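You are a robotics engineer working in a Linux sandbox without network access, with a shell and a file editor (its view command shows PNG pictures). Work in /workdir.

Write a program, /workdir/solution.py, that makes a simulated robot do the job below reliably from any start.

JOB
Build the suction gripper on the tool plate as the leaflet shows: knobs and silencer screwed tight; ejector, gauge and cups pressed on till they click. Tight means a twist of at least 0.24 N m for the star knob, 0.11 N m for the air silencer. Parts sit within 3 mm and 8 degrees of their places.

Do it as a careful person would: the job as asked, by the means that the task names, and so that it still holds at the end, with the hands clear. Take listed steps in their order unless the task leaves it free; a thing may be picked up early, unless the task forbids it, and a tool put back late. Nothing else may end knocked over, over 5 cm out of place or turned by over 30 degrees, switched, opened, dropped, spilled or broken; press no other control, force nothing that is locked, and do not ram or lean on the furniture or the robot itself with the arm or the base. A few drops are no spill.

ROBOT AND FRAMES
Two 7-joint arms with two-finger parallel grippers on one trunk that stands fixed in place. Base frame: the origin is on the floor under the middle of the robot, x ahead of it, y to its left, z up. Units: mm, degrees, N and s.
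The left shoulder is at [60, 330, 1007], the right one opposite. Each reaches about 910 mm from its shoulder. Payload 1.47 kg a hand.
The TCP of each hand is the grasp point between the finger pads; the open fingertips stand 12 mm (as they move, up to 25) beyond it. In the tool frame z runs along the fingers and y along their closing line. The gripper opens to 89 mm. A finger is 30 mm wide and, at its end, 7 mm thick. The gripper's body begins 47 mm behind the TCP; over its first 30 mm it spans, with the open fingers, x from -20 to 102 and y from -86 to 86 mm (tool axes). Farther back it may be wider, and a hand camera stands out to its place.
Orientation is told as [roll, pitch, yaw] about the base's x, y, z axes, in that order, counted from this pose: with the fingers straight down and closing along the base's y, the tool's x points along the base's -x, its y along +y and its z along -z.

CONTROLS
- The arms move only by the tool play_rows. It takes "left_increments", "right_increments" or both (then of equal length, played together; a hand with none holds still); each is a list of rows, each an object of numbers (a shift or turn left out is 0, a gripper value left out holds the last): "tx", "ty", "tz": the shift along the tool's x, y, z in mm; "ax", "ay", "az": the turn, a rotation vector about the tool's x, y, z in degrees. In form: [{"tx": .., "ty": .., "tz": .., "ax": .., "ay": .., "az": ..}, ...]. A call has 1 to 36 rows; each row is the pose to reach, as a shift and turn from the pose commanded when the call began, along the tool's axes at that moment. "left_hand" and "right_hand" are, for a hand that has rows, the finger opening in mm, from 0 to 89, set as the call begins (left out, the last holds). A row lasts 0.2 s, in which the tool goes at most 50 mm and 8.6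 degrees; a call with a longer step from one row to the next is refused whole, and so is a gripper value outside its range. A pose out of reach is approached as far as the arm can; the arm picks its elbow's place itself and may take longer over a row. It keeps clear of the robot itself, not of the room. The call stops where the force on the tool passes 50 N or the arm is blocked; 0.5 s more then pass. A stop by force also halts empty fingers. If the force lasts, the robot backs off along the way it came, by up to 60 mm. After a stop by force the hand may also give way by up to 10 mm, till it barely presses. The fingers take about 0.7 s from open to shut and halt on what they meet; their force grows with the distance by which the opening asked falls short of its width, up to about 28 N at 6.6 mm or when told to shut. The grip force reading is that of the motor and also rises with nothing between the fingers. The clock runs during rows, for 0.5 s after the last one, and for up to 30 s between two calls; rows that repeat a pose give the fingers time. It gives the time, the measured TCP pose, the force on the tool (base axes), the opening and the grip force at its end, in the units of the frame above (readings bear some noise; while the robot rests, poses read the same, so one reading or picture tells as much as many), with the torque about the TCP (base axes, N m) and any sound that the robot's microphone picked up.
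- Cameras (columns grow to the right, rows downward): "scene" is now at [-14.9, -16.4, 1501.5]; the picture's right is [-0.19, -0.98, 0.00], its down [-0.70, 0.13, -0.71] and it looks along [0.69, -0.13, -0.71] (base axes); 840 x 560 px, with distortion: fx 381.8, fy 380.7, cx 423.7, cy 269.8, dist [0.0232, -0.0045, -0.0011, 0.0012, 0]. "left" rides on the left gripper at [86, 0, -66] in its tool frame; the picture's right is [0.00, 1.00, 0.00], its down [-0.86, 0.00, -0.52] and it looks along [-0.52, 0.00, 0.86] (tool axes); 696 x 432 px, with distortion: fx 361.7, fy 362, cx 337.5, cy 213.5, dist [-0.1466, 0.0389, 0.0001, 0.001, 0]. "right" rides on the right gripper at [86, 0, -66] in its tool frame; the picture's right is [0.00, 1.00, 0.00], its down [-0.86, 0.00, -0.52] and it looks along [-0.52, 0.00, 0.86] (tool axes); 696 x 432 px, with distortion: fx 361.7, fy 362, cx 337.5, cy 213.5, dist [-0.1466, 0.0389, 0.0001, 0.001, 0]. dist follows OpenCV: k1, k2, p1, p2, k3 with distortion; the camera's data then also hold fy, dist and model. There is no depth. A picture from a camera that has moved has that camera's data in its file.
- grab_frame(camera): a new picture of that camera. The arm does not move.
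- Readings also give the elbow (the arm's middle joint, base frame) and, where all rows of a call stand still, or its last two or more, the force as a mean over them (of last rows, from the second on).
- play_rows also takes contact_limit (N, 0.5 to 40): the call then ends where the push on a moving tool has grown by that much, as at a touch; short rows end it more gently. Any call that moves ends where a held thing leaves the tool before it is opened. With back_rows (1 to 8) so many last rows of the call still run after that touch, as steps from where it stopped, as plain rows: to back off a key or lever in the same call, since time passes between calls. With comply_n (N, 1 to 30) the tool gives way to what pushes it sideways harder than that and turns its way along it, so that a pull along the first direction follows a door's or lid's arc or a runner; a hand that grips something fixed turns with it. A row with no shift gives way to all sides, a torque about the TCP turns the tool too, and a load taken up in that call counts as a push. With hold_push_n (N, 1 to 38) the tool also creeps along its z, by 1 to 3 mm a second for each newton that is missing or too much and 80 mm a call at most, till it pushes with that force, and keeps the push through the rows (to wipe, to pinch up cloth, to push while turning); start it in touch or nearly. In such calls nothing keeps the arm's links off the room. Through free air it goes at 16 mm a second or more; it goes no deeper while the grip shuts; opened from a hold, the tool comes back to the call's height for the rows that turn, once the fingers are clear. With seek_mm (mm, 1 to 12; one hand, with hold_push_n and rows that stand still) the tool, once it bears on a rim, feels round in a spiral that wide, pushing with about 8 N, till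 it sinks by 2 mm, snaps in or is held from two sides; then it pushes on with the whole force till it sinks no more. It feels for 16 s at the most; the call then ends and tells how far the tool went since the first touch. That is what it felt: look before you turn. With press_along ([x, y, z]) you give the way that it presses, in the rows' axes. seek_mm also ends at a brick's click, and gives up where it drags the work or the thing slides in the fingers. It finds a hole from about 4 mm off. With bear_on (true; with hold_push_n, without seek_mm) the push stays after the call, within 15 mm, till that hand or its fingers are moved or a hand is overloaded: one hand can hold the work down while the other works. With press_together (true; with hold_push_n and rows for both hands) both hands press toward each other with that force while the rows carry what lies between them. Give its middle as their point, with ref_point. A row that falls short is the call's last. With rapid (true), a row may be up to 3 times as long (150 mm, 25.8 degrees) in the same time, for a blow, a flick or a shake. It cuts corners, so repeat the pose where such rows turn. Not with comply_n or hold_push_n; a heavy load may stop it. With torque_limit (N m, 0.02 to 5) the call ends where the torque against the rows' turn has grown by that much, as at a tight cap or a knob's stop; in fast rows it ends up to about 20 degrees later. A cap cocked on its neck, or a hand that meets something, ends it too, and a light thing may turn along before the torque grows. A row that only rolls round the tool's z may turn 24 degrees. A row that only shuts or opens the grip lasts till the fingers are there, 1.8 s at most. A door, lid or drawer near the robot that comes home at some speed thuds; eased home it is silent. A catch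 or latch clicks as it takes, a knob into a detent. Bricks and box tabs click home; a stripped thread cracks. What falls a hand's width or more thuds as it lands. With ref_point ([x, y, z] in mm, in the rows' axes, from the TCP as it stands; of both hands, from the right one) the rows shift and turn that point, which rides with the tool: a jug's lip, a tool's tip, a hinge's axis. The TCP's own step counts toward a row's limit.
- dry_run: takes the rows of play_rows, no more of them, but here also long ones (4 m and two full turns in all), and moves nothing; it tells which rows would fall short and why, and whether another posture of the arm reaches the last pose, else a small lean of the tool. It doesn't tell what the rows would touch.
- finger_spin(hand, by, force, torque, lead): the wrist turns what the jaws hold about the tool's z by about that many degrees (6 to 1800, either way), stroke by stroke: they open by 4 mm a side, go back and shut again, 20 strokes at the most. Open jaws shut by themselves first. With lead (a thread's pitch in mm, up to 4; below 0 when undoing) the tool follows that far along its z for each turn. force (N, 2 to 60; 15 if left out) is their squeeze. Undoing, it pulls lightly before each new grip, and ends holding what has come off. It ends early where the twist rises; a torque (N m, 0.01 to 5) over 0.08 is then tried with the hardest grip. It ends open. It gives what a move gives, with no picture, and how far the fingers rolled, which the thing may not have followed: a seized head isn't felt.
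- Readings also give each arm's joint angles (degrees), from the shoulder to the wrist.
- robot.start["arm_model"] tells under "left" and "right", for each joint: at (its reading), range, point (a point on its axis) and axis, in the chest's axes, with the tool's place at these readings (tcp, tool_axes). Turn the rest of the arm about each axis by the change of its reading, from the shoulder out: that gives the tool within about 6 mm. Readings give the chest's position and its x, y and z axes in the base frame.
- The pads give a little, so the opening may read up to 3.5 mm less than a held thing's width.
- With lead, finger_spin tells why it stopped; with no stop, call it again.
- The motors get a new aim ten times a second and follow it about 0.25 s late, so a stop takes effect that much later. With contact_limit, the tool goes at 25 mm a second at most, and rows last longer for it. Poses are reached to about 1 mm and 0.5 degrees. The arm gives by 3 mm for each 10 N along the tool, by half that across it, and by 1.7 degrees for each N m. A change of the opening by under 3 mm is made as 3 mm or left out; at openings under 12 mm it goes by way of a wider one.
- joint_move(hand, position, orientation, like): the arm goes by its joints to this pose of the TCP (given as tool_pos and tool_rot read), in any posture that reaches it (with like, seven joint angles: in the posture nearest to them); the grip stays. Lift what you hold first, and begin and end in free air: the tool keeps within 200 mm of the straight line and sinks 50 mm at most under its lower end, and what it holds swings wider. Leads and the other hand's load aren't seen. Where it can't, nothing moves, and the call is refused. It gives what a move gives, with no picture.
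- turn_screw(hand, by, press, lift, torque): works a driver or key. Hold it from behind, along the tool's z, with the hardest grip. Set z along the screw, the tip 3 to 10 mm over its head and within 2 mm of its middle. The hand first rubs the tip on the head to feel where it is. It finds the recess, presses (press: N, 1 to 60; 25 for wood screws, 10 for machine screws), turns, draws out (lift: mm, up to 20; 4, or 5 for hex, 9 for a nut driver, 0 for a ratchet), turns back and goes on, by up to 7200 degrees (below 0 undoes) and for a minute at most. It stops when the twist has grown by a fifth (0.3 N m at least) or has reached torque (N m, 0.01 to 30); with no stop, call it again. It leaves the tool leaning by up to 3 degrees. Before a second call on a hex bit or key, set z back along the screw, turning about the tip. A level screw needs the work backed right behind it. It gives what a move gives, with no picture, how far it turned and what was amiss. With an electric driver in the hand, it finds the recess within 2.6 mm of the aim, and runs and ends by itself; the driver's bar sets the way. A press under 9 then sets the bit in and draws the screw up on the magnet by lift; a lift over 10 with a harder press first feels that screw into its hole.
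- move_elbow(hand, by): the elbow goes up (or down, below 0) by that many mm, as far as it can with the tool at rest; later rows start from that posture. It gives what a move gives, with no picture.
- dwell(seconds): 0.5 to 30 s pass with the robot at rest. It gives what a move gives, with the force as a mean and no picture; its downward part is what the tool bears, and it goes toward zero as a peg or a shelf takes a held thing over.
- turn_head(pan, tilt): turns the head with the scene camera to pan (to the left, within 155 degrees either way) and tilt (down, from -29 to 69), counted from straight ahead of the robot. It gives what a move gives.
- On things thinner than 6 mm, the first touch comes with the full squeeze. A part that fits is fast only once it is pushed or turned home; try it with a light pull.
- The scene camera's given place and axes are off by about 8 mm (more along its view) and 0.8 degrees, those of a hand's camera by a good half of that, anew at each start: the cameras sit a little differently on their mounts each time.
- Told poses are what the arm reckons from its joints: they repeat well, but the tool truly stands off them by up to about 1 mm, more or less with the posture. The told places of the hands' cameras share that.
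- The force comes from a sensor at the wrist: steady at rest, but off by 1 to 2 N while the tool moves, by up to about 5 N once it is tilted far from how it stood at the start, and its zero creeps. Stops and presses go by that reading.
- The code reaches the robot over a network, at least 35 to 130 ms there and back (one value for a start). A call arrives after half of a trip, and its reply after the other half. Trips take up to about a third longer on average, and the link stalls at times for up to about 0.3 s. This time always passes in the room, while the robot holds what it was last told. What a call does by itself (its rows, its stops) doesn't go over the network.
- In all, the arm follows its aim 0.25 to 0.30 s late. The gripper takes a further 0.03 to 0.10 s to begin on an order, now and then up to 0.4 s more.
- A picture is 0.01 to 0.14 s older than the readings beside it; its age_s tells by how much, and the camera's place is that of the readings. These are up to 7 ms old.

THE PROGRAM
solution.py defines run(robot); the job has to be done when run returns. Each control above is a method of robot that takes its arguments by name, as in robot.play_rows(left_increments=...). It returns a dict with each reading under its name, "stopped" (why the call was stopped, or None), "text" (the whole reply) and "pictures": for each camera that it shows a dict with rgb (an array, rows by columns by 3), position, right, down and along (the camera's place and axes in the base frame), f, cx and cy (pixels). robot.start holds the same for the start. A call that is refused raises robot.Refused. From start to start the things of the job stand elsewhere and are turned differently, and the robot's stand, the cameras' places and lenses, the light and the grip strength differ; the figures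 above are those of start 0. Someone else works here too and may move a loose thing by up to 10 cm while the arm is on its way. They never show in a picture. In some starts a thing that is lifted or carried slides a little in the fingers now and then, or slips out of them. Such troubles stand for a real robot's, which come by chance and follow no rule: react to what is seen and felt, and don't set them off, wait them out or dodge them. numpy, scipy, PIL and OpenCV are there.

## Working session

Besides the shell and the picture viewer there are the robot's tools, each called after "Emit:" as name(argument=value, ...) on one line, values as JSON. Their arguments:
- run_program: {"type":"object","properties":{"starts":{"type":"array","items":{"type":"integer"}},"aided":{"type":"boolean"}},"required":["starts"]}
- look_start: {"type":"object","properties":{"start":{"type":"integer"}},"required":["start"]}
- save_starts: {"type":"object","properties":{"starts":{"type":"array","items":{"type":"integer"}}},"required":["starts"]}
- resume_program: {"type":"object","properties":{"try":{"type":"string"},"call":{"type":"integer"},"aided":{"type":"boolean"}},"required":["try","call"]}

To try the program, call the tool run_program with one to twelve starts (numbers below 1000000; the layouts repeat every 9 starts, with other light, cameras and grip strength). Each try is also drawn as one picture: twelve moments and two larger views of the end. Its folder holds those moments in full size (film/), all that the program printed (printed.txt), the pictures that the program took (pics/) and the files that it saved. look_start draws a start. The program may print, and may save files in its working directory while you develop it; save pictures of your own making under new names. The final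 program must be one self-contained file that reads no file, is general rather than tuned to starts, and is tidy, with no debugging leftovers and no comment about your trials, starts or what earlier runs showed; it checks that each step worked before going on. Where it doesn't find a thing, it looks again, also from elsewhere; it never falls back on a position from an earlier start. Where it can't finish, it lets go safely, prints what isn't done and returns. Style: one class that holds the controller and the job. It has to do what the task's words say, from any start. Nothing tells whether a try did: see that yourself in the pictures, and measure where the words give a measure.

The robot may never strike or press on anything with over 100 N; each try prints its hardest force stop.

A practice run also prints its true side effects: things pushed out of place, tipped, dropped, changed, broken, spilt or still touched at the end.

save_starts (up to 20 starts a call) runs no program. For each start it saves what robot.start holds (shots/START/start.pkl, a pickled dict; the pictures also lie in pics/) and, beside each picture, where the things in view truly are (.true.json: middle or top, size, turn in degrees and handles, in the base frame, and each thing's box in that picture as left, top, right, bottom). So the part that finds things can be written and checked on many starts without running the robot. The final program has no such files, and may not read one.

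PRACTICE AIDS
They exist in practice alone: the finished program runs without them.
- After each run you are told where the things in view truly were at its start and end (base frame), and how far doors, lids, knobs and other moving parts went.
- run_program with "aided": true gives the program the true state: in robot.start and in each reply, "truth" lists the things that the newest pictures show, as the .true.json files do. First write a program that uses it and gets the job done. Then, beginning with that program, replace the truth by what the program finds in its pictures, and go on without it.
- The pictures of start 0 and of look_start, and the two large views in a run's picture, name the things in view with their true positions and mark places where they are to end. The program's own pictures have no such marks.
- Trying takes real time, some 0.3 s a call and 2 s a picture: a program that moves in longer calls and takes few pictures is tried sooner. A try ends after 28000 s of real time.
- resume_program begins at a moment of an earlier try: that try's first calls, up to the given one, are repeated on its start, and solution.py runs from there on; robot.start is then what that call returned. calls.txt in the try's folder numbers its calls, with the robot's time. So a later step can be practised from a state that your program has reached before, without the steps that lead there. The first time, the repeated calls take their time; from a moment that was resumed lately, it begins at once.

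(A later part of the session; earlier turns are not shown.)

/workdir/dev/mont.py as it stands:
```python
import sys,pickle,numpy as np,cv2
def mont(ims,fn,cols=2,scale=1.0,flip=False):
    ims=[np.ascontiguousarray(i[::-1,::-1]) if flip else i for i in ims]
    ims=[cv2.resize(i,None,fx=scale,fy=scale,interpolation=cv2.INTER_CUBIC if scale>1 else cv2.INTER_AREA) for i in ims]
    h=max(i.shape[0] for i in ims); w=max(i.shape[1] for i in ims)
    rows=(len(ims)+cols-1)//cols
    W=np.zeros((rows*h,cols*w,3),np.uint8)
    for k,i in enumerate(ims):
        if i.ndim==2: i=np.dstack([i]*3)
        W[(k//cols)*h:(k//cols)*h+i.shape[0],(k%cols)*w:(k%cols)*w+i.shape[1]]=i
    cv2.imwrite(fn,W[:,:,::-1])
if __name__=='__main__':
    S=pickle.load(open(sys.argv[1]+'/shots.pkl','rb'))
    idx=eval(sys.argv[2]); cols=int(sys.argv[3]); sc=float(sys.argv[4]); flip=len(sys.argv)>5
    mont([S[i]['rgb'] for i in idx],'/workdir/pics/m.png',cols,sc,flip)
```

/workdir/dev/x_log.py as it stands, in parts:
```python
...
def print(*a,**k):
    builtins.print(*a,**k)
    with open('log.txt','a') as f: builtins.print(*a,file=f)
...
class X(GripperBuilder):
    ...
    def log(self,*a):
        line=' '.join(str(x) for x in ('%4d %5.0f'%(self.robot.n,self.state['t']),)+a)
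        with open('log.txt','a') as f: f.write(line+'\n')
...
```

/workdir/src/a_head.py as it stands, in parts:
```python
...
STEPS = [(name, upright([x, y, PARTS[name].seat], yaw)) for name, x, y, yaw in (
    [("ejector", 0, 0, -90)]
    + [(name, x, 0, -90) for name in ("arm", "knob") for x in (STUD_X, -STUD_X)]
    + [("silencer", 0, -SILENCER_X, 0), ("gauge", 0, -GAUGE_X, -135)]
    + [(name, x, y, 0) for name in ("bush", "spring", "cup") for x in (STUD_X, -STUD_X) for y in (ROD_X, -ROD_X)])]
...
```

```bash
cd /workdir; tail -12 src/a_head.py; head -12 src/b_motion.py; cat dev/t75.py dev/t76.py; cat dev/x_log.py; cat dev/mk.sh dev/odd.sh dev/res.sh dev/sub.py
```

```text
def cloud(things):
    """Points on some things, given as (name, pose)."""
    return np.vstack([placed(pose, SKELETONS[name]) for name, pose in things])


def hand_boxes(gap):
    """One finger and the hand's body, as boxes (lowest corner, highest corner) in the tool frame."""
    tip, sections = fingertip(gap), ((15, 7, 0, 18), (15, 12, 18, 38), (17, 22, 38, 48), (18, 34, 48, 72))
    finger = [((-wide, gap / 2, tip - back), (wide, gap / 2 + thick, tip - front))
              for wide, thick, front, back in sections]
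    body = [((-20, -gap / 2 - 42, -77), (102, gap / 2 + 42, -47)), ((-45, -60, -260), (105, 60, -77))]
    return np.array(finger + body)


class Thing:
    """A part that lies about."""

    def __init__(self, name, pose):
        self.name, self.pose = name, pose


class Trouble(Exception):
    """A step did not work out."""

from off import *
import glob
from multiprocessing import Pool
def one(r):
    S=shots(r); out=[]
    for i,s in enumerate(S):
        if s['by']!='bring': continue
        j,v=at(s); k=len(j.fitted); k=2 if j.load.name=='arm' else k
        place=chain(j.plate,STEPS[k][1])
        model = [(placed(chain(inverse(place), pose), points), paint, role) for name, pose in j.assembly() if name == "plate" or not PARTS[name].round for points, paint, role in MODELS[name]]
        others = [(name, pose) for name, pose in j.assembly()[1:] if PARTS[name].round] + j.stock()+[(j.load.name, chain(v.tool, j.load.grip))]
        b=j.blind(v,others,j.plate[0][2]); row=[]
        for reach,sl in ((3,(1.5,1.5,1,0,0,.5)),(8,(3,3,2,0,0,1)),(12,(3,3,2,0,0,1)),(16,(3,3,2,0,0,1))):
            f=j.fit(v,model,place,sl,b,reach); row.append(np.r_[f.pose[0]-place[0],wrap(yaw_of(f.pose)-yaw_of(place)),f.support,f.closeness,f.seen])
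        out.append((r,i,k,np.array(row),j.load.bias))
    return out
if __name__=='__main__':
    R=[r.split('/')[-1] for r in sorted(glob.glob('/workdir/runs/042_*')+glob.glob('/workdir/runs/03[3468]_*'))]
    with Pool(2) as P: O=sum(P.map(one,R),[])
    pickle.dump(O,open('/tmp/meas.pkl','wb'))
from off import *
O=pickle.load(open('/tmp/meas.pkl','rb'))
for k in range(19):
    o=[x for x in O if x[2]==k]
    if not o: continue
    B=np.array([x[3][np.argmax(x[3][:,5])] for x in o])
    print(k,STEPS[k][0],len(o),'mean',B[:,:4].mean(0).round(1),'sd',B[:,:4].std(0).round(1),'max',np.abs(B[:,:4]).max(0).round(1),'z',B[:,2].min().round(1),B[:,2].max().round(1),'sup min %.2f'%B[:,4].min(),'seen',B[:,6].min())
print()
for r,i,k,a,b in O:
    m=np.argmax(a[:,5]); d=np.linalg.norm(a[m,:2]-a[0,:2])
    if d>0.7: print(r[4:],i,k,m,a[0,[0,1,2,4,5]].round(2),a[m,[0,1,2,4,5]].round(2),int(a[m,6]))
print([sum(np.linalg.norm(a[np.argmax(a[:,5]),:2]-a[c,:2])>0.7 for r,i,k,a,b in O) for c in range(4)],len(O))

import pickle,os,time,traceback,builtins,copy,sys
def print(*a,**k):
    builtins.print(*a,**k)
    with open('log.txt','a') as f: builtins.print(*a,file=f)
np.set_printoptions(precision=1,suppress=True,linewidth=200)
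class Thing(SimpleNamespace):
    def __init__(s,name=None,pose=None): s.name=name; s.pose=pose
    __eq__=object.__eq__; __hash__=object.__hash__
class Proxy:
    def __init__(s,r): s.r=r; s.n=0; s.start=r.start; s.Refused=r.Refused; s.last={}; s.hist=[]
    def __getattr__(s,k):
        f=getattr(s.r,k)
        def g(**kw):
            s.n+=1; r=f(**kw)
            if k!='dry_run': s.last=r
            if k!='grab_frame': s.hist.append((s.n,k,kw,{a:b for a,b in r.items() if a not in('pictures','truth')}))
            return r
        return g
def fp(p): return '(%.1f %.1f %.1f y%.0f t%.0f)'%(*p[0],yaw_of(p),tilt_of(p))
class X(GripperBuilder):
    shots=[]; VERB=1; CP={}
    def __init__(self,robot,resume=None):
        if resume: robot.start.setdefault('arm_model',{})
        super().__init__(Proxy(robot)); self.t0=time.time()
        if resume:
            d=pickle.load(open('/workdir/runs/'+resume[0]+'/cp.pkl','rb'))[resume[1]]; d=pickle.loads(d); self.robot.n=d.pop('n'); self.__dict__.update(d); self.t0=time.time()
            self.loose=[Thing(*t) for t in self.loose]
            self.fitted=[next((s for s in STEPS if s[0]==n and np.allclose(s[1][0],p[0])),(n,p)) for n,p in self.fitted]
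    def log(self,*a):
        line=' '.join(str(x) for x in ('%4d %5.0f'%(self.robot.n,self.state['t']),)+a)
        with open('log.txt','a') as f: f.write(line+'\n')
    def cp(self,tag):
        d={k:v for k,v in self.__dict__.items() if k not in('robot',)}; d['n']=self.robot.n; d['loose']=self.stock()
        d['state']={k:v for k,v in self.state.items() if k!='pictures'}
        self.CP[self.robot.n]=pickle.dumps(d); self.log('== cp',tag,'real %.0f cpu %.0f'%(time.time()-self.t0,time.process_time()))
    def truth(self,name=None):
        T=self.robot.last.get('truth') or []
        if isinstance(T,dict): T=T.get('things',T)
        return [t for t in T if name is None or name in t['name']]
    def look(self):
        v=super().look(); shot=self.robot.last['pictures'][self.hand]
        rec={k:x for k,x in shot.items() if k!='rgb'}
        rec.update(jpg=cv2.imencode('.jpg',shot['rgb'][:,:,::-1],[1,95,cv2.IMWRITE_JPEG_SAMPLING_FACTOR,cv2.IMWRITE_JPEG_SAMPLING_FACTOR_444])[1],cam=self.hand,tool=v.tool,gap=v.gap,mount=dict(self.mount),n=self.robot.n,plates=dict(self.plates),load=copy.deepcopy(self.load),fitted=list(self.fitted),loose=self.stock(),tumbled=set(self.tumbled),truth=self.truth(),by=sys._getframe(1).f_code.co_name)
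        v.idx=len(self.shots); self.shots.append(rec); return v
    def save(self):
        pickle.dump(self.shots,open('shots.pkl','wb')); pickle.dump(self.CP,open('cp.pkl','wb')); pickle.dump(self.robot.hist,open('hist.pkl','wb'))
    def play(self,paths,gap=None,**o):
        try: r=super().play(paths,gap,**o)
        finally:
            extra=[x[:160] for x in self.state['text'].split('\n') if not x.startswith(('t:','left_','right_','chest','head','left joints','right joints')) and 'as much as was asked' not in x and 'torque grew' not in x and x.strip() and 'truth' not in x[:8] and 'stops so far' not in x]
            if extra: self.log('   !',extra,self.tool()[0],'by',sys._getframe(2).f_code.co_name,sys._getframe(3).f_code.co_name)
        return r
    def easiest_route(self,goal,gap,sequel):
        t=time.process_time(); self.nst=0; n=self.robot.n; r=super().easiest_route(goal,gap,sequel)
        self.pred=([None]+list(self.postures(r[1]+self.through(r[1][-1],[g for g in sequel[:1] if g is goal]))))[-1] if r[1] else None
        if self.nst>1 or r[0]>2 or self.robot.n>n+1: self.log('   route: tried',self.nst,'dry',self.robot.n-n,'strain %.1f'%r[0],'%.1fs'%(time.process_time()-t),np.round(self.state[self.hand+'_joint angles']).astype(int),'->',None if self.pred is None else self.pred.round().astype(int),'L'*bool(self.load))
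        return r
    def strain(self,*a): self.nst+=1; return super().strain(*a)
    def travel(self,*a,**k):
        super().travel(*a,**k); q=np.array(self.state[self.hand+'_joint angles'])
        if self.pred is not None and np.abs(q-self.pred).max()>30: self.log('   MISPREDICTED',self.pred.round().astype(int),q.round().astype(int))
    def swing_to_rest(self):
        a=np.round(self.state[self.hand+'_joint angles']).astype(int); p=self.here[0]
        try: return super().swing_to_rest()
        finally: self.log('   SWING',self.hand,a,np.round(self.state[self.hand+'_joint angles']).astype(int),p,self.tool()[0],self.state['stopped'],'by',sys._getframe(3).f_code.co_name)
    def feel(self,shift,limit=4.0,step=3.0):
        a=self.here; r=super().feel(shift,limit,step)
        if r: self.log('     felt after %.1f of %.1f'%(np.linalg.norm(self.tool()[0]-a[0]),np.linalg.norm(shift)),'F',self.force())
        return r
    def lower(self,part,place,grips):
        r=super().lower(part,place,grips)
        self.log('     lower',*[chain(self.tool(h),g)[0]-place[0] for h,g in grips.items()],'F',self.force(),'gap',self.gap()); return r
    def slide_home(self,part,place,grips):
        n=self.robot.n
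        try: return super().slide_home(part,place,grips)
        finally:
            if self.robot.n>n: self.log('     SLID calls',self.robot.n-n,'rise %.1f'%self.rise(place,grips))
    def calibrate(self,s,h=None):
        r=super().calibrate(s,h); self.log('cal',self.hand,len(s),'%.2f'%r,fp(self.plate)); return r
    def notice(self,view):
        old={id(t):(t,t.pose) for t in self.loose}; t0=time.process_time(); r=super().notice(view); new={id(t):t for t in self.loose}
        f=lambda s,t,p:'%s%s%s%s'%(s,t.name,middle_of(t.name,p).round().astype(int)[:2+int(p[0][2]>780)],'' if standing(p) else 't%.0f'%tilt_of(p))
        ch=[f('+',t,t.pose) for k,t in new.items() if k not in old]+[f('-',t,p) for k,(t,p) in old.items() if k not in new]
        dt=time.process_time()-t0
        if ch or dt>3: self.log('  notice #%d %.1fs'%(view.idx,dt),*ch,'missing',dict(self.missing()) if self.done or len(self.plates)>1 else '')
        return r
    def pick_up(self,thing,plan):
        self.log('  pick' if plan.purpose=='take' else '  '+plan.purpose.upper(),thing.name,fp(thing.pose),plan.hand,'hd %.0f tilt %.0f room %.1f'%(wrap(heading_of(plan.tool)),np.degrees(np.arctan2(plan.tool[1][2,0],-plan.tool[1][2,2])),plan.room),'slant'*int(plan.way[2]<.99),'#%d'%(len(self.shots)-1))
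        r=super().pick_up(thing,plan)
        if not r: self.log('  PICK FAILED',self.state['stopped'],self.gap())
        return r
    def grasp(self,*a):
        r=super().grasp(*a)
        if not r or not a[-1]: self.log('   grasp',r,'gap',self.gap())
        return r
    def set_down(self,pose,way):
        self.log('   set down',fp(pose)); return super().set_down(pose,way)
    def check_load(self,view):
        L=self.load; g=chain(view.tool,L.grip); r=super().check_load(view); q=chain(view.tool,L.grip)
        T=[t for t in self.truth(L.name) if np.linalg.norm(np.array(t['centre'][:2])-q[0][:2])<25]
        tr=''.join(' true %s tilt %s'%(np.array(t['centre'])-q[0]-UP*(37.5 if L.name=='arm' else PARTS[L.name].height/2),t['tilt']) for t in T)
        self.log('   load #%d'%view.idx,q[0]-g[0],'bias %.1f sup %.2f/%d gap %.1f'%(L.bias or 0,r.support,r.seen,self.gap()),tr); return r
    def measure(self,view,place):
        r=super().measure(view,place); self.log('   measure #%d'%view.idx,r[0]-place[0],'%.1f'%wrap(yaw_of(r)-yaw_of(place)),'FAILED'*(r is place),'hd %.0f'%wrap(heading_of(view.tool))); return r
    def locate_arm(self):
        r=super().locate_arm(); self.log('   arm at',fp(r),'#%d'%(len(self.shots)-1),self.lf); return r
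    def fit(self,view,model,guess,*a,**k):
        r=super().fit(view,model,guess,*a,**k)
        if sys._getframe(2).f_code.co_name=='locate_arm' or sys._getframe(1).f_code.co_name=='locate_arm':
            if getattr(self,'lfi',None)!=view.idx or r.closeness>self.lfc: self.lfi=view.idx; self.lfc=r.closeness; self.lf=fp(chain(inverse(self.plate),r.pose))+' %.2f'%r.support
        return r
    def press_home(self,part,place,grips,zero):
        self.fs=[]; self.pg=(place,grips)
        try: return super().press_home(part,place,grips,zero)
        finally: self.log('   press',' '.join(self.fs),'rise %.1f'%self.rise(place,grips))
    def push(self,force,zero):
        r=super().push(force,zero)
        if force: self.fs.append('%.0f/%.1f'%(r,self.rise(*self.pg)))
        return r
    def twist(self,p):
        r=super().twist(p); self.tw.append('%.2f'%r); return r
    def screw_home(self,part,place,z):
        self.tw=[]; self.fs=[]; self.pg=(place,{self.hand:self.load.grip})
        try: return super().screw_home(part,place,z)
        finally: self.log('   screw',self.strokes,' '.join(self.tw[:6]),'|',' '.join(self.tw[-10:]))
    def regain(self,part,place):
        n=self.robot.n; r=super().regain(part,place)
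        if self.robot.n>n: self.log('   REGAIN',r is not None)
        return r
    def do_step(self,name,spot):
        self.cp(self.done); self.log('STEP',self.done,name,spot[0]); return super().do_step(name,spot)
cd /workdir; cat src/[a-z]_*.py > /tmp/s.py; python3 dev/lint.py /tmp/s.py
if [ "$1" = clean ]; then cp /tmp/s.py solution.py; else cat src/[a-y]_*.py dev/x_log.py dev/$1.py > solution.py; fi
# unusual lines in the logs of a run
for d in /workdir/runs/$1_start*; do echo "--- $d"; grep -vE "== cp|STEP| measure #[0-9]+ \[[^F]*$| load #| cal |heard: snap|  pick | lower | press | screw |arm at \(-?70.0 0.0 0.0|SLID calls [24] " $d/log.txt | awk '$2>60 || $1!~/^[0-9]/ || /SWING|!/' | cut -c1-${2:-210}; done
# usage: res.sh RUN call [stop] -> builds a solution that resumes there
cd /workdir
cat > dev/resume.py <<F
def run(robot):
    j=X(robot,('$1',$2)); X.prepare=lambda s:None
    step=X.do_step
    def do_step(s,*a):
        if s.done>=${3:-99}: raise Impasse('stop')
        return step(s,*a)
    X.do_step=do_step
    try:
        j.work(); j.log('END real %.0f'%(time.time()-j.t0))
    except Exception: print(traceback.format_exc())
    finally: j.save()
F
sh dev/mk.sh resume; grep -E "^ *$2 .*== cp" runs/$1/log.txt
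def sub(f,a,b):
    f='/workdir/src/'+f if not f.startswith('dev') else '/workdir/'+f
    s=open(f).read(); assert s.count(a)==1,(f,a,s.count(a)); open(f,'w').write(s.replace(a,b))
```

```bash
cd /workdir/dev; ls /tmp/meas.pkl && python3 t76.py; cat > t77.py <<'E'
from off import *
O=pickle.load(open('/tmp/meas.pkl','rb'))
ev=lambda r:(r[5]-0.4)*r[6]
print(len(O))
for r,i,k,a,b in O:
    w=max(a[1:3],key=ev); n=a[0]
    d=np.linalg.norm(w[:2]-n[:2])
    if np.linalg.norm(n[:2])>2.2 or ev(w)-ev(n)>6 or n[4]<0.65 or n[6]<40: print(r[4:],i,k,n.round(2),w.round(2),'%.1f'%(ev(w)-ev(n)),'d %.1f'%d)
E
python3 t77.py
```

```text
/tmp/meas.pkl
0 ejector 62 mean [-0.2  0.1  0.2  0. ] sd [0.4 0.5 0.5 0.1] max [1.4 1.7 1.8 0.2] z -0.5 1.8 sup min 0.90 seen 133.0
2 arm 119 mean [ 0.2 -0.3 -0.6  0.1] sd [0.5 0.4 0.5 0.1] max [2.4 1.5 1.8 0.5] z -1.8 1.1 sup min 0.78 seen 298.0
3 knob 60 mean [ 0.  -0.  -0.1  0. ] sd [0.5 1.3 0.7 0.3] max [1.3 5.4 3.  0.6] z -3.0 1.6 sup min 0.95 seen 179.0
4 knob 59 mean [-0.  -0.   0.1  0. ] sd [0.3 0.4 0.5 0.1] max [1.1 1.5 1.3 0.3] z -1.3 1.3 sup min 0.76 seen 541.0
5 silencer 59 mean [ 0.  -0.   0.1  0.1] sd [0.4 0.6 0.5 0.2] max [1.1 2.1 1.7 0.3] z -1.7 1.4 sup min 0.76 seen 335.0
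6 gauge 58 mean [0.  0.1 0.1 0. ] sd [0.3 0.4 0.4 0.2] max [0.9 1.  1.3 0.4] z -1.2 1.3 sup min 0.72 seen 280.0
7 bush 58 mean [-0.   0.2  0.  -0. ] sd [0.5 0.5 0.8 0.2] max [1.5 1.5 2.1 0.4] z -2.0 2.1 sup min 0.79 seen 70.0
8 bush 58 mean [0.1 0.  0.2 0.1] sd [0.4 0.4 0.7 0.2] max [1.  1.2 3.7 0.4] z -0.9 3.7 sup min 0.90 seen 99.0
9 bush 58 mean [ 0.1  0.1 -0.1 -0. ] sd [0.6 0.4 1.  0.1] max [2.2 1.1 2.4 0.3] z -1.9 2.4 sup min 0.91 seen 147.0
10 bush 58 mean [ 0.1 -0.3  0.3  0. ] sd [0.4 0.3 0.6 0.2] max [1.1 1.2 2.1 0.4] z -1.1 2.1 sup min 0.82 seen 260.0
11 spring 58 mean [-0.   0.5 -0.2 -0. ] sd [0.5 0.9 0.6 0.2] max [1.3 2.9 2.1 0.5] z -2.1 1.8 sup min 0.81 seen 71.0
12 spring 58 mean [ 0.1 -0.1  0.1  0.1] sd [0.4 0.9 0.7 0.2] max [1.2 5.9 3.5 0.4] z -1.0 3.5 sup min 0.92 seen 88.0
13 spring 58 mean [ 0.1  0.3  0.2 -0. ] sd [0.6 0.4 0.9 0.1] max [1.3 1.5 2.5 0.3] z -1.2 2.5 sup min 0.90 seen 149.0
14 spring 57 mean [ 0.1 -0.3  0.3  0. ] sd [0.4 0.4 0.6 0.1] max [0.9 1.2 2.4 0.3] z -1.3 2.4 sup min 0.83 seen 257.0
15 cup 57 mean [-0. -0. -0. -0.] sd [0.4 0.7 0.3 0.1] max [1.1 2.7 0.8 0.4] z -0.7 0.8 sup min 0.00 seen 3.0
16 cup 57 mean [ 0.1 -0.   0.1  0. ] sd [0.4 0.2 0.6 0.1] max [1.  1.  3.2 0.3] z -0.8 3.2 sup min 0.95 seen 68.0
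17 cup 57 mean [ 0.1  0.2 -0.   0. ] sd [0.4 0.5 0.9 0.1] max [1.1 1.6 2.3 0.3] z -2.2 2.3 sup min 0.91 seen 90.0
18 cup 56 mean [ 0.2 -0.3  0.2  0. ] sd [0.3 0.5 0.6 0.1] max [1.2 1.8 2.1 0.3] z -0.7 2.1 sup min 0.78 seen 201.0

start50 74 11 3 [ 0.51 -0.11  0.1   0.89  0.83] [ 0.65  1.23 -2.07  0.92  0.87] 77
start58 87 15 3 [-0.43 -0.07  0.16  0.72  0.7 ] [-0.47 -1.41  0.35  0.81  0.8 ] 31
start59 71 11 1 [-0.11  0.4   0.08  0.95  0.92] [-0.12  2.57 -0.09  0.98  0.95] 83
start63 39 3 2 [-0.82 -0.28  0.59  0.85  0.75] [-0.83 -2.59  0.45  1.    0.88] 199
start63 71 11 1 [0.59 0.29 0.08 0.89 0.83] [ 0.69  2.11 -0.42  0.96  0.92] 81
start68 92 15 2 [-0.75  0.26  0.11  0.78  0.76] [-0.51  2.69 -0.14  0.81  0.81] 16
start70 72 11 1 [ 0.66  0.01 -0.29  0.94  0.89] [ 0.65  1.96 -1.12  0.97  0.93] 87
start79 68 11 1 [ 0.34 -0.23 -0.05  0.9   0.87] [ 0.38  1.9  -0.12  0.95  0.93] 81
start79 84 15 2 [ 0.14 -0.08 -0.09  0.79  0.75] [-0.1  -1.81 -0.18  0.8   0.76] 30
start80 90 15 3 [ 0.69 -0.5  -0.44  0.81  0.78] [ 0.74 -2.29 -0.66  0.87  0.85] 23
start82 79 11 2 [-0.19  0.88  0.09  0.94  0.89] [-0.17  2.94 -0.23  0.94  0.9 ] 89
start89 39 3 1 [-0.2  -0.25  0.71  0.81  0.69] [-0.2  -3.1   0.2   0.97  0.84] 198
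start89 71 11 2 [ 0.97 -0.54 -0.29  0.92  0.86] [ 0.94  1.78 -0.22  0.98  0.94] 81
start90 84 15 2 [ 0.11 -0.16 -0.08  0.89  0.86] [0.32 1.79 0.02 0.95 0.91] 20
start93 79 11 1 [-0.3   0.96 -0.2   0.88  0.83] [-0.27  2.85 -0.79  0.96  0.93] 83
start100 68 11 1 [-0.36  0.78  0.05  0.93  0.89] [-0.26  2.59 -0.35  0.92  0.89] 87
start102 60 8 2 [ 0.01 -0.    0.26  1.    0.92] [ 0.02 -0.89  0.37  1.    0.92] 117
start104 94 15 2 [-0.11  0.01 -0.32  0.92  0.9 ] [-0.14 -1.66 -0.43  0.92  0.9 ] 26
start106 47 3 1 [ 0.99  0.98 -3.07  0.83  0.76] [ 1.01  4.91 -2.95  0.99  0.91] 245
start106 52 3 3 [ 1.17  1.   -3.18  0.84  0.77] [ 1.18  5.36 -3.03  1.    0.92] 232
start96 75 12 2 [0.24 0.31 0.19 0.99 0.96] [ 0.21 -5.95  0.11  0.99  0.96] 118
[np.int64(21), np.int64(27), np.int64(30), np.int64(34)] 1107
1107
start49 91 15 [ 0.11 -0.6  -0.12 -0.03  0.88  0.82 33.  ] [ 0.21 -0.67 -0.14 -0.11  0.94  0.87 32.  ] 1.2 d 0.1
start50 90 15 [-0.08  0.05 -0.05  0.07  0.94  0.91 34.  ] [-0.17  0.15 -0.08  0.15  0.88  0.87 34.  ] -1.6 d 0.1
start52 31 2 [  1.54   0.7    0.04   0.11   0.91   0.78 369.  ] [  1.55   0.71   0.01   0.11   0.92   0.8  371.  ] 6.2 d 0.0
start53 87 15 [-0.06 -0.11 -0.03 -0.02  0.87  0.83 39.  ] [-0.16 -0.06 -0.12  0.04  0.88  0.83 40.  ] 0.5 d 0.1
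start54 88 15 [-0.53  0.23  0.19 -0.06  0.89  0.84 27.  ] [-0.52  0.31  0.41 -0.03  0.89  0.85 27.  ] 0.1 d 0.1
start55 92 15 [-0.37 -0.11  0.14 -0.08  0.74  0.71 34.  ] [-0.27 -0.14  0.35 -0.13  0.76  0.74 34.  ] 0.9 d 0.1
start56 84 15 [-0.   -0.    0.09  0.05  1.    0.96  9.  ] [-0.08 -0.    0.21  0.11  1.    0.96  9.  ] 0.0 d 0.1
start58 87 15 [-0.43 -0.07  0.16 -0.13  0.72  0.7  32.  ] [-0.47 -1.41  0.35 -0.05  0.81  0.8  31.  ] 2.9 d 1.3
start60 90 15 [0. 0. 0. 0. 0. 0. 4.] [0. 0. 0. 0. 0. 0. 4.] 0.0 d 0.0
start51 84 15 [-0.44  0.13  0.19 -0.04  1.    0.99 31.  ] [-0.41  0.15  0.31 -0.05  1.    0.99 31.  ] 0.0 d 0.0
start61 84 15 [ 0.41 -0.   -0.36 -0.09  0.95  0.88 19.  ] [ 0.54 -0.   -0.52 -0.19  0.95  0.89 19.  ] 0.2 d 0.1
start62 90 15 [0. 0. 0. 0. 0. 0. 3.] [0. 0. 0. 0. 0. 0. 3.] 0.0 d 0.0
start63 39 3 [ -0.82  -0.28   0.59  -0.37   0.85   0.75 203.  ] [ -0.83  -2.59   0.45  -0.37   1.     0.88 199.  ] 25.4 d 2.3
start63 71 11 [ 0.59  0.29  0.08 -0.31  0.89  0.83 80.  ] [ 0.69  2.11 -0.42 -0.39  0.96  0.92 81.  ] 7.6 d 1.8
start63 87 15 [-0.14  0.12  0.21  0.06  0.92  0.88 36.  ] [-0.17  0.2   0.36  0.11  0.92  0.88 36.  ] 0.0 d 0.1
start64 92 15 [ 0.18 -0.61  0.03 -0.02  0.91  0.85 34.  ] [ 0.36 -0.75  0.12 -0.15  0.91  0.85 33.  ] -0.5 d 0.2
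start65 94 15 [-1.14  1.47  0.84 -0.02  0.95  0.9  38.  ] [-1.18  1.72  1.37  0.06  0.87  0.85 39.  ] -1.5 d 0.3
start66 99 15 [0. 0. 0. 0. 0. 0. 9.] [0. 0. 0. 0. 0. 0. 9.] 0.0 d 0.0
start67 88 15 [-0.54  0.13  0.04 -0.04  0.8   0.78 35.  ] [-0.61  0.19  0.01  0.01  0.81  0.79 36.  ] 0.6 d 0.1
start68 92 15 [-0.75  0.26  0.11 -0.17  0.78  0.76 18.  ] [-0.51  2.69 -0.14 -0.43  0.81  0.81 16.  ] 0.1 d 2.4
start69 90 15 [0. 0. 0. 0. 0. 0. 5.] [0. 0. 0. 0. 0. 0. 5.] 0.0 d 0.0
start70 88 15 [ 0.32  0.   -0.19 -0.01  0.92  0.91 13.  ] [ 0.35  0.   -0.32 -0.05  0.92  0.91 13.  ] 0.1 d 0.0
start71 87 15 [ 0.41  0.19 -0.29 -0.12  0.87  0.86 39.  ] [ 0.48  0.11 -0.36 -0.18  0.87  0.86 39.  ] 0.0 d 0.1
start72 84 15 [ 0.24  0.03  0.01  0.02  0.85  0.81 20.  ] [ 0.28  0.05  0.12  0.01  0.85  0.81 20.  ] 0.0 d 0.0
start73 95 15 [ 0.49 -0.56 -0.03  0.07  0.94  0.92 35.  ] [ 0.54 -0.67 -0.14  0.01  0.94  0.92 35.  ] 0.0 d 0.1
start74 84 15 [ 0.29  0.   -0.2   0.04  1.    0.93 24.  ] [ 0.22  0.   -0.38  0.08  1.    0.93 23.  ] -0.5 d 0.1
start75 87 15 [-0.31  0.24  0.04 -0.05  0.83  0.82 35.  ] [-0.33  0.3   0.12 -0.01  0.83  0.82 35.  ] 0.0 d 0.1
start76 91 15 [ 0.24  0.    0.01  0.03  0.92  0.87 13.  ] [ 0.29  0.    0.06 -0.01  1.    0.94 12.  ] 0.4 d 0.1
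start77 89 15 [ 0.15  0.21 -0.09 -0.04  0.78  0.77 27.  ] [ 0.18  0.17 -0.14 -0.07  0.81  0.8  26.  ] 0.4 d 0.1
start78 91 15 [-0.23 -0.85  0.12  0.03  0.96  0.91 24.  ] [-0.21 -1.06  0.05  0.    1.    0.96 24.  ] 1.0 d 0.2
start79 84 15 [ 0.14 -0.08 -0.09  0.02  0.79  0.75 28.  ] [-0.1  -1.81 -0.18  0.21  0.8   0.76 30.  ] 1.1 d 1.7
start80 90 15 [ 0.69 -0.5  -0.44  0.01  0.81  0.78 21.  ] [ 0.74 -2.29 -0.66 -0.05  0.87  0.85 23.  ] 2.4 d 1.8
start81 84 15 [-0.42  0.34  0.11 -0.13  0.85  0.82 39.  ] [-0.34  0.36  0.35 -0.16  0.85  0.83 39.  ] 0.1 d 0.1
start83 85 15 [-0.12 -0.51  0.02  0.02  0.91  0.91 23.  ] [-0.17 -0.56 -0.08  0.04  0.96  0.95 23.  ] 0.9 d 0.1
start82 86 15 [-0.34 -0.    0.02  0.03  0.74  0.66 19.  ] [ 0.14  1.94  0.08 -0.23  0.75  0.64 20.  ] -0.1 d 2.0
start84 94 15 [-0.47  0.03  0.17 -0.09  0.86  0.84 35.  ] [-0.37  0.    0.34 -0.15  0.86  0.84 35.  ] 0.1 d 0.1
start86 91 15 [-0.19  0.21 -0.01 -0.04  1.    0.99 11.  ] [-0.26  0.32  0.04  0.04  0.92  0.92 13.  ] 0.2 d 0.1
start88 87 15 [-0.01  0.   -0.3  -0.13  1.    0.88 14.  ] [ 0.12 -0.   -0.45 -0.22  0.93  0.84 14.  ] -0.6 d 0.1
start89 39 3 [ -0.2   -0.25   0.71  -0.14   0.81   0.69 197.  ] [ -0.2   -3.1    0.2   -0.14   0.97   0.84 198.  ] 29.4 d 2.9
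start89 87 15 [ 0.46 -0.31 -0.17  0.06  0.91  0.89 33.  ] [ 0.45 -0.35 -0.28  0.05  0.91  0.9  33.  ] 0.0 d 0.0
start90 84 15 [ 0.11 -0.16 -0.08 -0.    0.89  0.86 19.  ] [ 0.32  1.79  0.02 -0.14  0.95  0.91 20.  ] 1.5 d 2.0
start91 87 15 [-0.1   0.11 -0.38 -0.1   0.97  0.93 30.  ] [-0.17  0.1  -0.65 -0.08  0.93  0.9  30.  ] -0.8 d 0.1
start92 84 15 [ 0.22 -0.24  0.    0.05  0.97  0.96 36.  ] [ 0.23 -0.25  0.01  0.04  0.97  0.96 36.  ] 0.0 d 0.0
start93 79 11 [-0.3   0.96 -0.2  -0.2   0.88  0.83 83.  ] [-0.27  2.85 -0.79 -0.24  0.96  0.93 83.  ] 8.1 d 1.9
start93 95 15 [0. 0. 0. 0. 0. 0. 8.] [0. 0. 0. 0. 0. 0. 8.] 0.0 d 0.0
start94 90 15 [ 0.03  0.23 -0.12 -0.01  0.83  0.81 29.  ] [-0.06  0.23 -0.29  0.03  0.89  0.88 28.  ] 1.4 d 0.1
start100 84 15 [-0.71  0.63  0.26 -0.11  0.97  0.95 32.  ] [-0.66  0.66  0.51 -0.13  0.97  0.96 33.  ] 0.6 d 0.1
start101 84 15 [ 0.09  0.26  0.03 -0.01  0.89  0.88 18.  ] [ 0.08  0.24  0.05  0.01  0.8   0.8  20.  ] -0.8 d 0.0
start103 91 15 [-0.11 -0.1  -0.09 -0.    0.9   0.88 39.  ] [-0.15 -0.1  -0.18  0.02  0.9   0.88 39.  ] 0.0 d 0.0
start104 94 15 [-0.11  0.01 -0.32 -0.15  0.92  0.9  26.  ] [-0.14 -1.66 -0.43 -0.13  0.92  0.9  26.  ] 0.0 d 1.7
start105 90 15 [-0.13  0.03  0.04 -0.03  0.91  0.91 23.  ] [-0.09  0.03  0.11 -0.04  0.91  0.91 23.  ] 0.0 d 0.0
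start106 25 0 [ -0.96   1.47   1.21   0.13   0.88   0.79 165.  ] [ -1.24   1.61   1.76   0.18   0.92   0.86 166.  ] 10.5 d 0.3
start106 30 0 [ -1.02   1.54   0.61   0.12   0.87   0.79 162.  ] [ -1.42   1.73   1.37   0.2    0.91   0.85 162.  ] 9.4 d 0.4
start106 34 2 [ -2.34   0.21   0.95   0.29   0.89   0.79 317.  ] [ -2.43   0.16   1.06   0.34   0.95   0.84 316.  ] 15.4 d 0.1
start106 42 2 [ -2.33   0.1    0.88   0.45   0.92   0.83 347.  ] [ -2.41   0.08   1.01   0.47   0.92   0.83 349.  ] 1.5 d 0.1
start106 47 3 [  0.99   0.98  -3.07   0.52   0.83   0.76 238.  ] [  1.01   4.91  -2.95   0.53   0.99   0.91 245.  ] 39.4 d 3.9
start106 52 3 [  1.17   1.    -3.18   0.56   0.84   0.77 226.  ] [  1.18   5.36  -3.03   0.57   1.     0.92 232.  ] 36.4 d 4.4
start95 89 15 [ 0.47 -0.21 -0.03  0.08  0.85  0.85 26.  ] [ 0.5  -0.28 -0.07  0.05  0.88  0.89 26.  ] 1.0 d 0.1
start96 87 15 [0. 0. 0. 0. 0. 0. 5.] [0. 0. 0. 0. 0. 0. 5.] 0.0 d 0.0
start97 41 3 [ -0.93  -2.29   0.73   0.28   1.     0.95 205.  ] [ -0.93  -2.3    0.77   0.28   1.     0.95 205.  ] 0.3 d 0.0
start97 89 15 [-0.38  0.03 -0.28 -0.19  0.97  0.88 31.  ] [-0.31 -0.07 -0.41 -0.26  0.97  0.88 31.  ] 0.1 d 0.1
start98 101 15 [-0.24  0.44 -0.45 -0.26  0.9   0.85 21.  ] [-0.18  0.35 -0.7  -0.34  0.95  0.9  20.  ] 0.6 d 0.1
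start99 92 15 [ 0.    0.   -0.16 -0.06  1.    0.98 11.  ] [ 0.04  0.   -0.29 -0.09  1.    0.99 11.  ] 0.0 d 0.0
```

```bash
cd /workdir; grep -E " cal " runs/042_start106/log.txt runs/034_start63/log.txt runs/038_start89/log.txt runs/042_start97/log.txt runs/042_start100/log.txt; head -60 runs/042_start106/log.txt | cut -c1-220
```

```text
runs/042_start106/log.txt:  14    22 cal left 5 0.26 (712.2 -21.2 784.5 y-1 t0)
runs/042_start106/log.txt:  26    40 cal right 5 0.21 (710.6 -18.1 784.5 y0 t0)
runs/042_start106/log.txt:  26    40 cal right 5 0.21 (710.6 -18.1 784.5 y0 t0)
runs/042_start106/log.txt:  37    52 cal left 5 0.26 (712.2 -21.2 784.5 y-1 t0)
runs/034_start63/log.txt:  12    21 cal right 5 0.25 (710.8 -19.5 785.9 y-0 t0)
runs/034_start63/log.txt:  33    48 cal left 5 0.27 (709.2 -18.5 785.5 y0 t0)
runs/038_start89/log.txt:  12    21 cal left 5 0.32 (709.2 -17.8 785.4 y1 t0)
runs/038_start89/log.txt:  24    40 cal right 5 0.20 (709.6 -20.4 784.1 y0 t0)
runs/038_start89/log.txt:  24    40 cal right 5 0.22 (709.6 -20.4 784.5 y0 t0)
runs/038_start89/log.txt:  35    54 cal left 5 0.39 (709.1 -17.9 784.5 y1 t0)
runs/042_start97/log.txt:  14    23 cal left 5 0.21 (709.2 -18.1 788.6 y0 t0)
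runs/042_start97/log.txt:  28    44 cal right 5 0.14 (710.3 -19.3 784.6 y-0 t0)
runs/042_start97/log.txt:  28    44 cal right 5 0.21 (710.3 -19.0 785.9 y-0 t0)
runs/042_start97/log.txt:  39    57 cal left 5 0.26 (709.0 -18.2 785.9 y0 t0)
runs/042_start100/log.txt:  12    22 cal left 5 0.23 (710.5 -19.9 784.5 y0 t0)
runs/042_start100/log.txt:  24    41 cal right 5 0.18 (709.8 -20.1 784.9 y-0 t0)
runs/042_start100/log.txt:  24    41 cal right 5 0.18 (709.7 -20.1 784.7 y-0 t0)
runs/042_start100/log.txt:  35    54 cal left 5 0.22 (710.5 -19.9 784.7 y0 t0)
   1     4    SWING left [  50  -16  -12  114   -3   82 -141] [ -1 -14  -1 137   2  26  -4] [ 380.3   96.3 1083.1] [ 559.9  350.  1009.8] None by run
   2     7    SWING right [  88  -39  -61  120  -34   83 -142] [ -2 -14   0 137   3  26  -5] [ 461.5 -265.9 1026.4] [ 560.3 -349.5 1010.3] None by run
  14    22 cal left 5 0.26 (712.2 -21.2 784.5 y-1 t0)
  15    22    route: tried 2 dry 1 strain 0.7 0.0s [-22  36  52 104 -40  22   8] -> [-58 -23  53 135  38  33 -30] 
  26    40 cal right 5 0.21 (710.6 -18.1 784.5 y0 t0)
  26    40 cal right 5 0.21 (710.6 -18.1 784.5 y0 t0)
  29    44   notice #11 0.3s +cup[ 689 -273] +cup[ 702 -367] +cup[ 706 -202] +cup[ 774 -220] +bush[ 639 -167] missing {'ejector': 1, 'arm': 2, 'knob': 2, 'silencer': 1, 'gauge': 1, 'bush': 3, 'spring': 4}
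  32    47   notice #12 0.4s +bush[ 527 -280] +bush[ 562 -351] +spring[ 570 -309] +spring[ 577 -204] +spring[ 604 -255] +spring[ 727 -135] missing {'ejector': 1, 'arm': 2, 'knob': 2, 'silencer': 1, 'gauge': 1, 'bush': 1}
  35    50   notice #13 0.4s +bush[ 572 -156] missing {'ejector': 1, 'arm': 2, 'knob': 2, 'silencer': 1, 'gauge': 1}
  37    52 cal left 5 0.26 (712.2 -21.2 784.5 y-1 t0)
  39    56    MISPREDICTED [-31  34  47  91 -46  37  34] [-133  -36  130   92   39   34  -16]
  40    56   notice #14 1.3s +gauge[830 396] +silencer[895 188] +arm[699 244] +arm[721 125] +ejector[693 341] missing {'knob': 2}
  43    59   notice #15 1.5s +knob[602 330] +knob[589 391] missing {}
  46    63 == cp 0 real 80 cpu 7
  46    63 STEP 0 ejector [0. 0. 0.]
  49    69   pick ejector (688.6 340.0 739.5 y-77 t0) left hd -77 tilt 40 room 29.1  #17
  60    82    load #19 [-1.2  0.2  0. ] bias -1.5 sup 0.83/216 gap 27.9 
  63    88    load #20 [ 0.  -0.1  0. ] bias -1.5 sup 0.82/216 gap 27.9 
  63    88    measure #20 [-0.7  1.7  0. ] 0.2  hd -90
  69    95      lower [-0.1 -0.1  3.9] F [ 0.3  0.5 -1.9] gap 27.9
  88   118    press 3/1.5 7/1.4 11/1.4 15/1.3 18/1.2 23/1.1 26/1.1 30/0.9 rise 12.2
Trouble: the ejector did not click home.
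  89   119    set down (688.4 340.1 739.5 y-77 t0)
  93   129      felt after 21.5 of 32.0 F [ 0.7 -0.8 -0.6]
  94   130      felt after 1.2 of 10.0 F [ 0.9 -0.8  0.2]
 100   138   notice #21 1.7s +ejector[692 341] missing {}
 103   143   pick ejector (689.4 340.6 739.5 y-78 t0) left hd -78 tilt 40 room 29.5  #22
 114   156    load #24 [-1.2 -0.1  0. ] bias -1.5 sup 0.88/216 gap 27.9 
 117   162    load #25 [ 0.  -0.1 -0. ] bias -1.5 sup 0.80/216 gap 27.9 
 117   162    measure #25 [-1.   1.5  0. ] 0.1  hd -91
 124   170      lower [-0.1 -0.1  3.9] F [ 0.7 -0.2 -2.2] gap 27.9
 144   194    press 2/1.4 6/1.3 10/1.2 14/1.2 18/1.0 21/0.7 26/0.5 29/0.5 31/0.5 rise 10.7
Trouble: the ejector did not click home.
 145   196    set down (689.0 340.9 739.5 y-78 t0)
 149   205      felt after 21.8 of 32.0 F [ 0.6 -0.4 -0.6]
 150   206      felt after 0.5 of 10.0 F [ 0.6 -0.7  0.1]
 156   214   notice #26 1.9s +ejector[692 340] missing {}
 159   220   pick ejector (689.5 340.1 739.5 y-78 t0) left hd -78 tilt 40 room 29.5  #27
 170   233    load #29 [-1.1  0.   0. ] bias -1.5 sup 0.89/216 gap 27.9 
 173   238    load #30 [ 0.  -0.1  0. ] bias -1.5 sup 0.86/219 gap 27.9 
 173   238    measure #30 [-1.2  1.6  0. ] 0.1  hd -90
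 179   246      lower [ 0.3 -0.   1.4] F [-1.   1.   2.8] gap 27.9
 197   267      felt after 1.8 of 10.0 F [ 1.7 -1.  -2.5]
 197   267    press 9/1.4 13/1.3 17/1.2 21/1.1 25/-0.2 27/-0.1 31/-0.1 rise 2.6
 199   269 == cp 1 real 311 cpu 19
 199   269 STEP 1 arm [70.  0.  0.]
 202   275   pick arm (721.6 123.0 739.5 y18 t0) left hd 18 tilt 25 room 15.4  #31
 213   289    load #33 [ 0.4 -1.3  0. ] bias 1.2 sup 0.82/145 gap 29.9 
 216   294    load #34 [-0.3  0.8  0. ] bias 1.2 sup 0.80/146 gap 29.9 
 216   294    measure #34 [-2.3  0.2  0. ] 0.3  hd -90
 222   303      lower [0.1 0.3 2.2] F [-0.1  0.1 -3.2] gap 29.9
 224   311      SLID calls 2 rise 2.1
 229   318    arm at (-70.0 0.0 0.0 y-90 t0) #35 (-69.8 -1.9 -0.1 y-90 t0) 0.95
 232   321    measure #36 [-1.4 -0.4  0. ] 0.2  hd -25
 239   329    measure #37 [ 0.3 -0.2  0. ] 0.1  hd 25
 249   345      lower [ 3.4 -0.9 10.5] [ 0.6 -0.8 10.3] F [ 0.1 -0.1 -2.2] gap 8.2
 251   354      lower [ 3.5 -1.   0.1] [ 0.7 -0.9 -0. ] F [-2.5 -1.5  0.6] gap 8.2
 251   354      SLID calls 2 rise 0.0
 258   365    arm at (70.0 0.0 0.0 y-90 t0) #38 (70.3 0.1 0.0 y-90 t0) 0.97
 258   365 == cp 2 real 417 cpu 24
```

```bash
cd /workdir/dev; cat > t78.py <<'E'
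from off import *
import re
O=pickle.load(open('/tmp/meas.pkl','rb'))
ev=lambda r:(r[5]-0.4)*r[6]
D={}
for r,i,k,a,b in O:
    L=open('/workdir/runs/%s/log.txt'%r).read().split('\n')
    n=[j for j,l in enumerate(L) if ' measure #%d '%i in l]
    if not n: continue
    low=[]
    for l in L[n[0]+1:]:
        m=re.search(r'lower \[ *(\S+) +(\S+) +(\S+?) *\]',l)
        if m: low.append(float(m.group(3)))
        elif 'cp' in l or 'measure' in l or 'Trouble' in l: break
    if not low: continue
    w=max(a[1:3],key=ev); f=w if ev(w)-ev(a[0])>15 else a[0]
    D.setdefault(k,[]).append((f[2],w[2],low[-1],len(low),b or 0,f[6]))
for k in sorted(D):
    d=np.array(D[k]); z,wz,low=d[:,0],d[:,1],d[:,2]
    ok=np.abs(low-np.median(low))<5
    print(k,STEPS[k][0],len(d),'tries',np.bincount(d[:,3].astype(int))[1:],'low med %.1f sd %.2f'%(np.median(low),low[ok].std()),'minus z sd %.2f'%(low-z)[ok].std(),'minus wz %.2f'%(low-wz)[ok].std(),'slope %.2f'%np.polyfit(wz[ok],low[ok],1)[0], 'range',low.min(),low.max())
for k in (3,5,6):
    d=np.array(D[k]); print(k); print(d[np.argsort(d[:,1])][:,[1,2,3]].T.round(1))
E
python3 t78.py
```

```text
0 ejector 62 tries [62] low med 1.2 sd 0.91 minus z sd 0.97 minus wz 0.97 slope 0.27 range 0.7 4.1
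2 arm 119 tries [38 74  5  2] low med 0.1 sd 0.56 minus z sd 0.65 minus wz 0.67 slope 0.20 range -0.8 7.8
3 knob 60 tries [59  0  0  0  0  0  0  0  1] low med 7.4 sd 0.54 minus z sd 0.71 minus wz 0.71 slope 0.30 range 5.6 8.9
4 knob 58 tries [58] low med 7.4 sd 0.44 minus z sd 0.39 minus wz 0.40 slope 0.56 range 6.2 8.6
5 silencer 58 tries [57  0  0  0  1] low med 4.7 sd 0.43 minus z sd 0.39 minus wz 0.40 slope 0.56 range 3.5 6.9
6 gauge 58 tries [56  1  1] low med 9.2 sd 0.54 minus z sd 0.67 minus wz 0.67 slope 0.12 range 0.9 10.6
7 bush 58 tries [39 16  0  2  1] low med 0.0 sd 0.70 minus z sd 0.65 minus wz 1.80 slope 0.00 range -1.5 3.0
8 bush 58 tries [37 17  0  3  1] low med -0.1 sd 0.49 minus z sd 0.49 minus wz 0.56 slope 0.41 range -0.9 2.1
9 bush 58 tries [25 25  0  6  2] low med -0.1 sd 0.38 minus z sd 0.82 minus wz 0.98 slope 0.09 range -1.2 6.5
10 bush 58 tries [41  9  0  8] low med 0.0 sd 0.41 minus z sd 0.54 minus wz 0.59 slope 0.27 range -0.6 2.0
11 spring 58 tries [51  1  0  3  3] low med -0.1 sd 0.50 minus z sd 0.55 minus wz 1.15 slope -0.18 range -1.1 2.1
12 spring 58 tries [53  0  0  4  1] low med -0.1 sd 0.61 minus z sd 0.70 minus wz 0.79 slope 0.27 range -1.4 3.5
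13 spring 58 tries [38  2  0  5 12  1] low med 0.0 sd 0.38 minus z sd 0.73 minus wz 0.86 slope 0.15 range -1.1 1.1
14 spring 57 tries [53  0  0  3  1] low med 0.0 sd 0.60 minus z sd 0.73 minus wz 0.78 slope 0.17 range -0.7 4.2
15 cup 57 tries [55  1  1] low med 10.3 sd 0.24 minus z sd 0.28 minus wz 0.38 slope 0.16 range 0.4 10.8
16 cup 57 tries [57] low med 10.2 sd 0.54 minus z sd 0.69 minus wz 0.82 slope 0.06 range 0.5 11.0
17 cup 57 tries [56  0  1] low med 10.3 sd 0.66 minus z sd 0.93 minus wz 1.25 slope -0.05 range 0.9 12.0
18 cup 56 tries [55  1] low med 1.8 sd 0.38 minus z sd 0.66 minus wz 0.77 slope -0.03 range 0.3 11.7
3
[[-3.  -2.9 -1.5 -1.2 -0.8 -0.8 -0.7 -0.7 -0.7 -0.7 -0.6 -0.6 -0.5 -0.4 -0.3 -0.3 -0.3 -0.3 -0.3 -0.2 -0.2 -0.2 -0.2 -0.2 -0.2 -0.1 -0.1 -0.1 -0.1 -0.1 -0.1  0.   0.
   0.   0.1  0.1  0.2  0.2  0.2  0.2  0.2  0.2  0.2  0.2  0.3  0.3  0.3  0.3  0.3  0.3  0.3  0.5  0.5  0.5  0.6  0.7  0.7  0.8  1.1  1.6]
 [ 7.4  7.9  6.5  5.8  6.5  7.1  6.8  6.4  7.8  5.6  7.7  7.   7.4  7.3  7.1  7.1  7.8  7.3  7.7  7.5  7.3  7.6  7.3  8.1  7.3  7.7  7.6  6.8  7.4  7.8  7.1  7.4  7.4
   7.7  8.1  7.4  7.4  7.8  7.5  7.8  7.5  7.8  7.4  7.3  7.8  7.4  7.4  7.1  7.5  7.4  7.7  7.6  7.7  7.6  8.4  7.9  7.9  8.3  7.2  8.9]
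 [ 9.   1.   1.   1.   1.   1.   1.   1.   1.   1.   1.   1.   1.   1.   1.   1.   1.   1.   1.   1.   1.   1.   1.   1.   1.   1.   1.   1.   1.   1.   1.   1.   1.
   1.   1.   1.   1.   1.   1.   1.   1.   1.   1.   1.   1.   1.   1.   1.   1.   1.   1.   1.   1.   1.   1.   1.   1.   1.   1.   1. ]]
5
[[-1.7 -0.7 -0.7 -0.5 -0.5 -0.5 -0.5 -0.4 -0.3 -0.3 -0.3 -0.2 -0.2 -0.2 -0.2 -0.1 -0.1 -0.1 -0.1 -0.  -0.  -0.   0.   0.   0.1  0.1  0.1  0.1  0.1  0.1  0.1  0.2  0.2
   0.2  0.2  0.2  0.2  0.2  0.2  0.2  0.3  0.3  0.3  0.3  0.4  0.5  0.5  0.5  0.5  0.5  0.7  0.7  0.7  0.8  0.8  0.8  1.   1.4]
 [ 3.5  4.2  4.5  4.7  4.4  4.1  4.2  4.6  4.3  4.3  4.3  4.9  4.4  4.7  4.2  4.4  4.8  4.7  4.5  4.8  4.6  4.8  4.8  5.2  4.9  4.4  4.9  4.4  4.5  4.5  4.7  4.6  4.7
   4.5  4.6  4.7  4.3  4.4  4.9  4.7  4.5  4.7  4.9  4.9  4.9  4.7  4.7  4.7  6.9  4.6  4.8  5.   4.9  4.8  5.1  5.5  5.2  5.2]
 [ 1.   1.   1.   1.   1.   1.   1.   1.   1.   1.   1.   1.   1.   1.   1.   1.   1.   1.   1.   1.   1.   1.   1.   1.   1.   1.   1.   1.   1.   1.   1.   1.   1.
   1.   1.   1.   1.   1.   1.   1.   1.   1.   1.   1.   1.   1.   1.   1.   5.   1.   1.   1.   1.   1.   1.   1.   1.   1. ]]
6
[[-1.2 -0.7 -0.6 -0.5 -0.4 -0.4 -0.4 -0.3 -0.3 -0.3 -0.3 -0.2 -0.2 -0.2 -0.2 -0.2 -0.1 -0.1 -0.1 -0.  -0.  -0.  -0.  -0.   0.   0.   0.1  0.1  0.1  0.1  0.1  0.1  0.1
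   0.1  0.2  0.2  0.2  0.2  0.3  0.3  0.3  0.3  0.3  0.4  0.5  0.5  0.5  0.6  0.6  0.6  0.6  0.6  0.7  0.8  0.8  0.9  1.1  1.3]
 [ 9.4  9.7  8.6  9.4 10.   9.6  9.3  9.8  9.5 10.6  9.1  8.7  1.5  8.7  9.6  9.2  9.5  9.5  1.2  1.2  1.7  1.1  9.3 10.6  8.7  8.8  8.8  9.5  1.1  1.   1.3  8.8  9.7
  10.3 10.4  0.9  9.2  9.8  9.4  9.5 10.3  1.4  1.6  9.8  9.   9.9  1.4  9.7  8.7  9.8  9.  10.4  8.9  9.   2.2  9.9  9.9  1.4]
 [ 1.   1.   1.   1.   1.   1.   1.   1.   1.   1.   1.   1.   1.   1.   1.   1.   1.   1.   1.   1.   1.   1.   1.   2.   1.   1.   1.   1.   1.   1.   1.   1.   1.
   1.   1.   1.   1.   1.   1.   1.   1.   1.   1.   1.   1.   1.   1.   1.   1.   1.   1.   1.   1.   1.   1.   1.   3.   1. ]]
```

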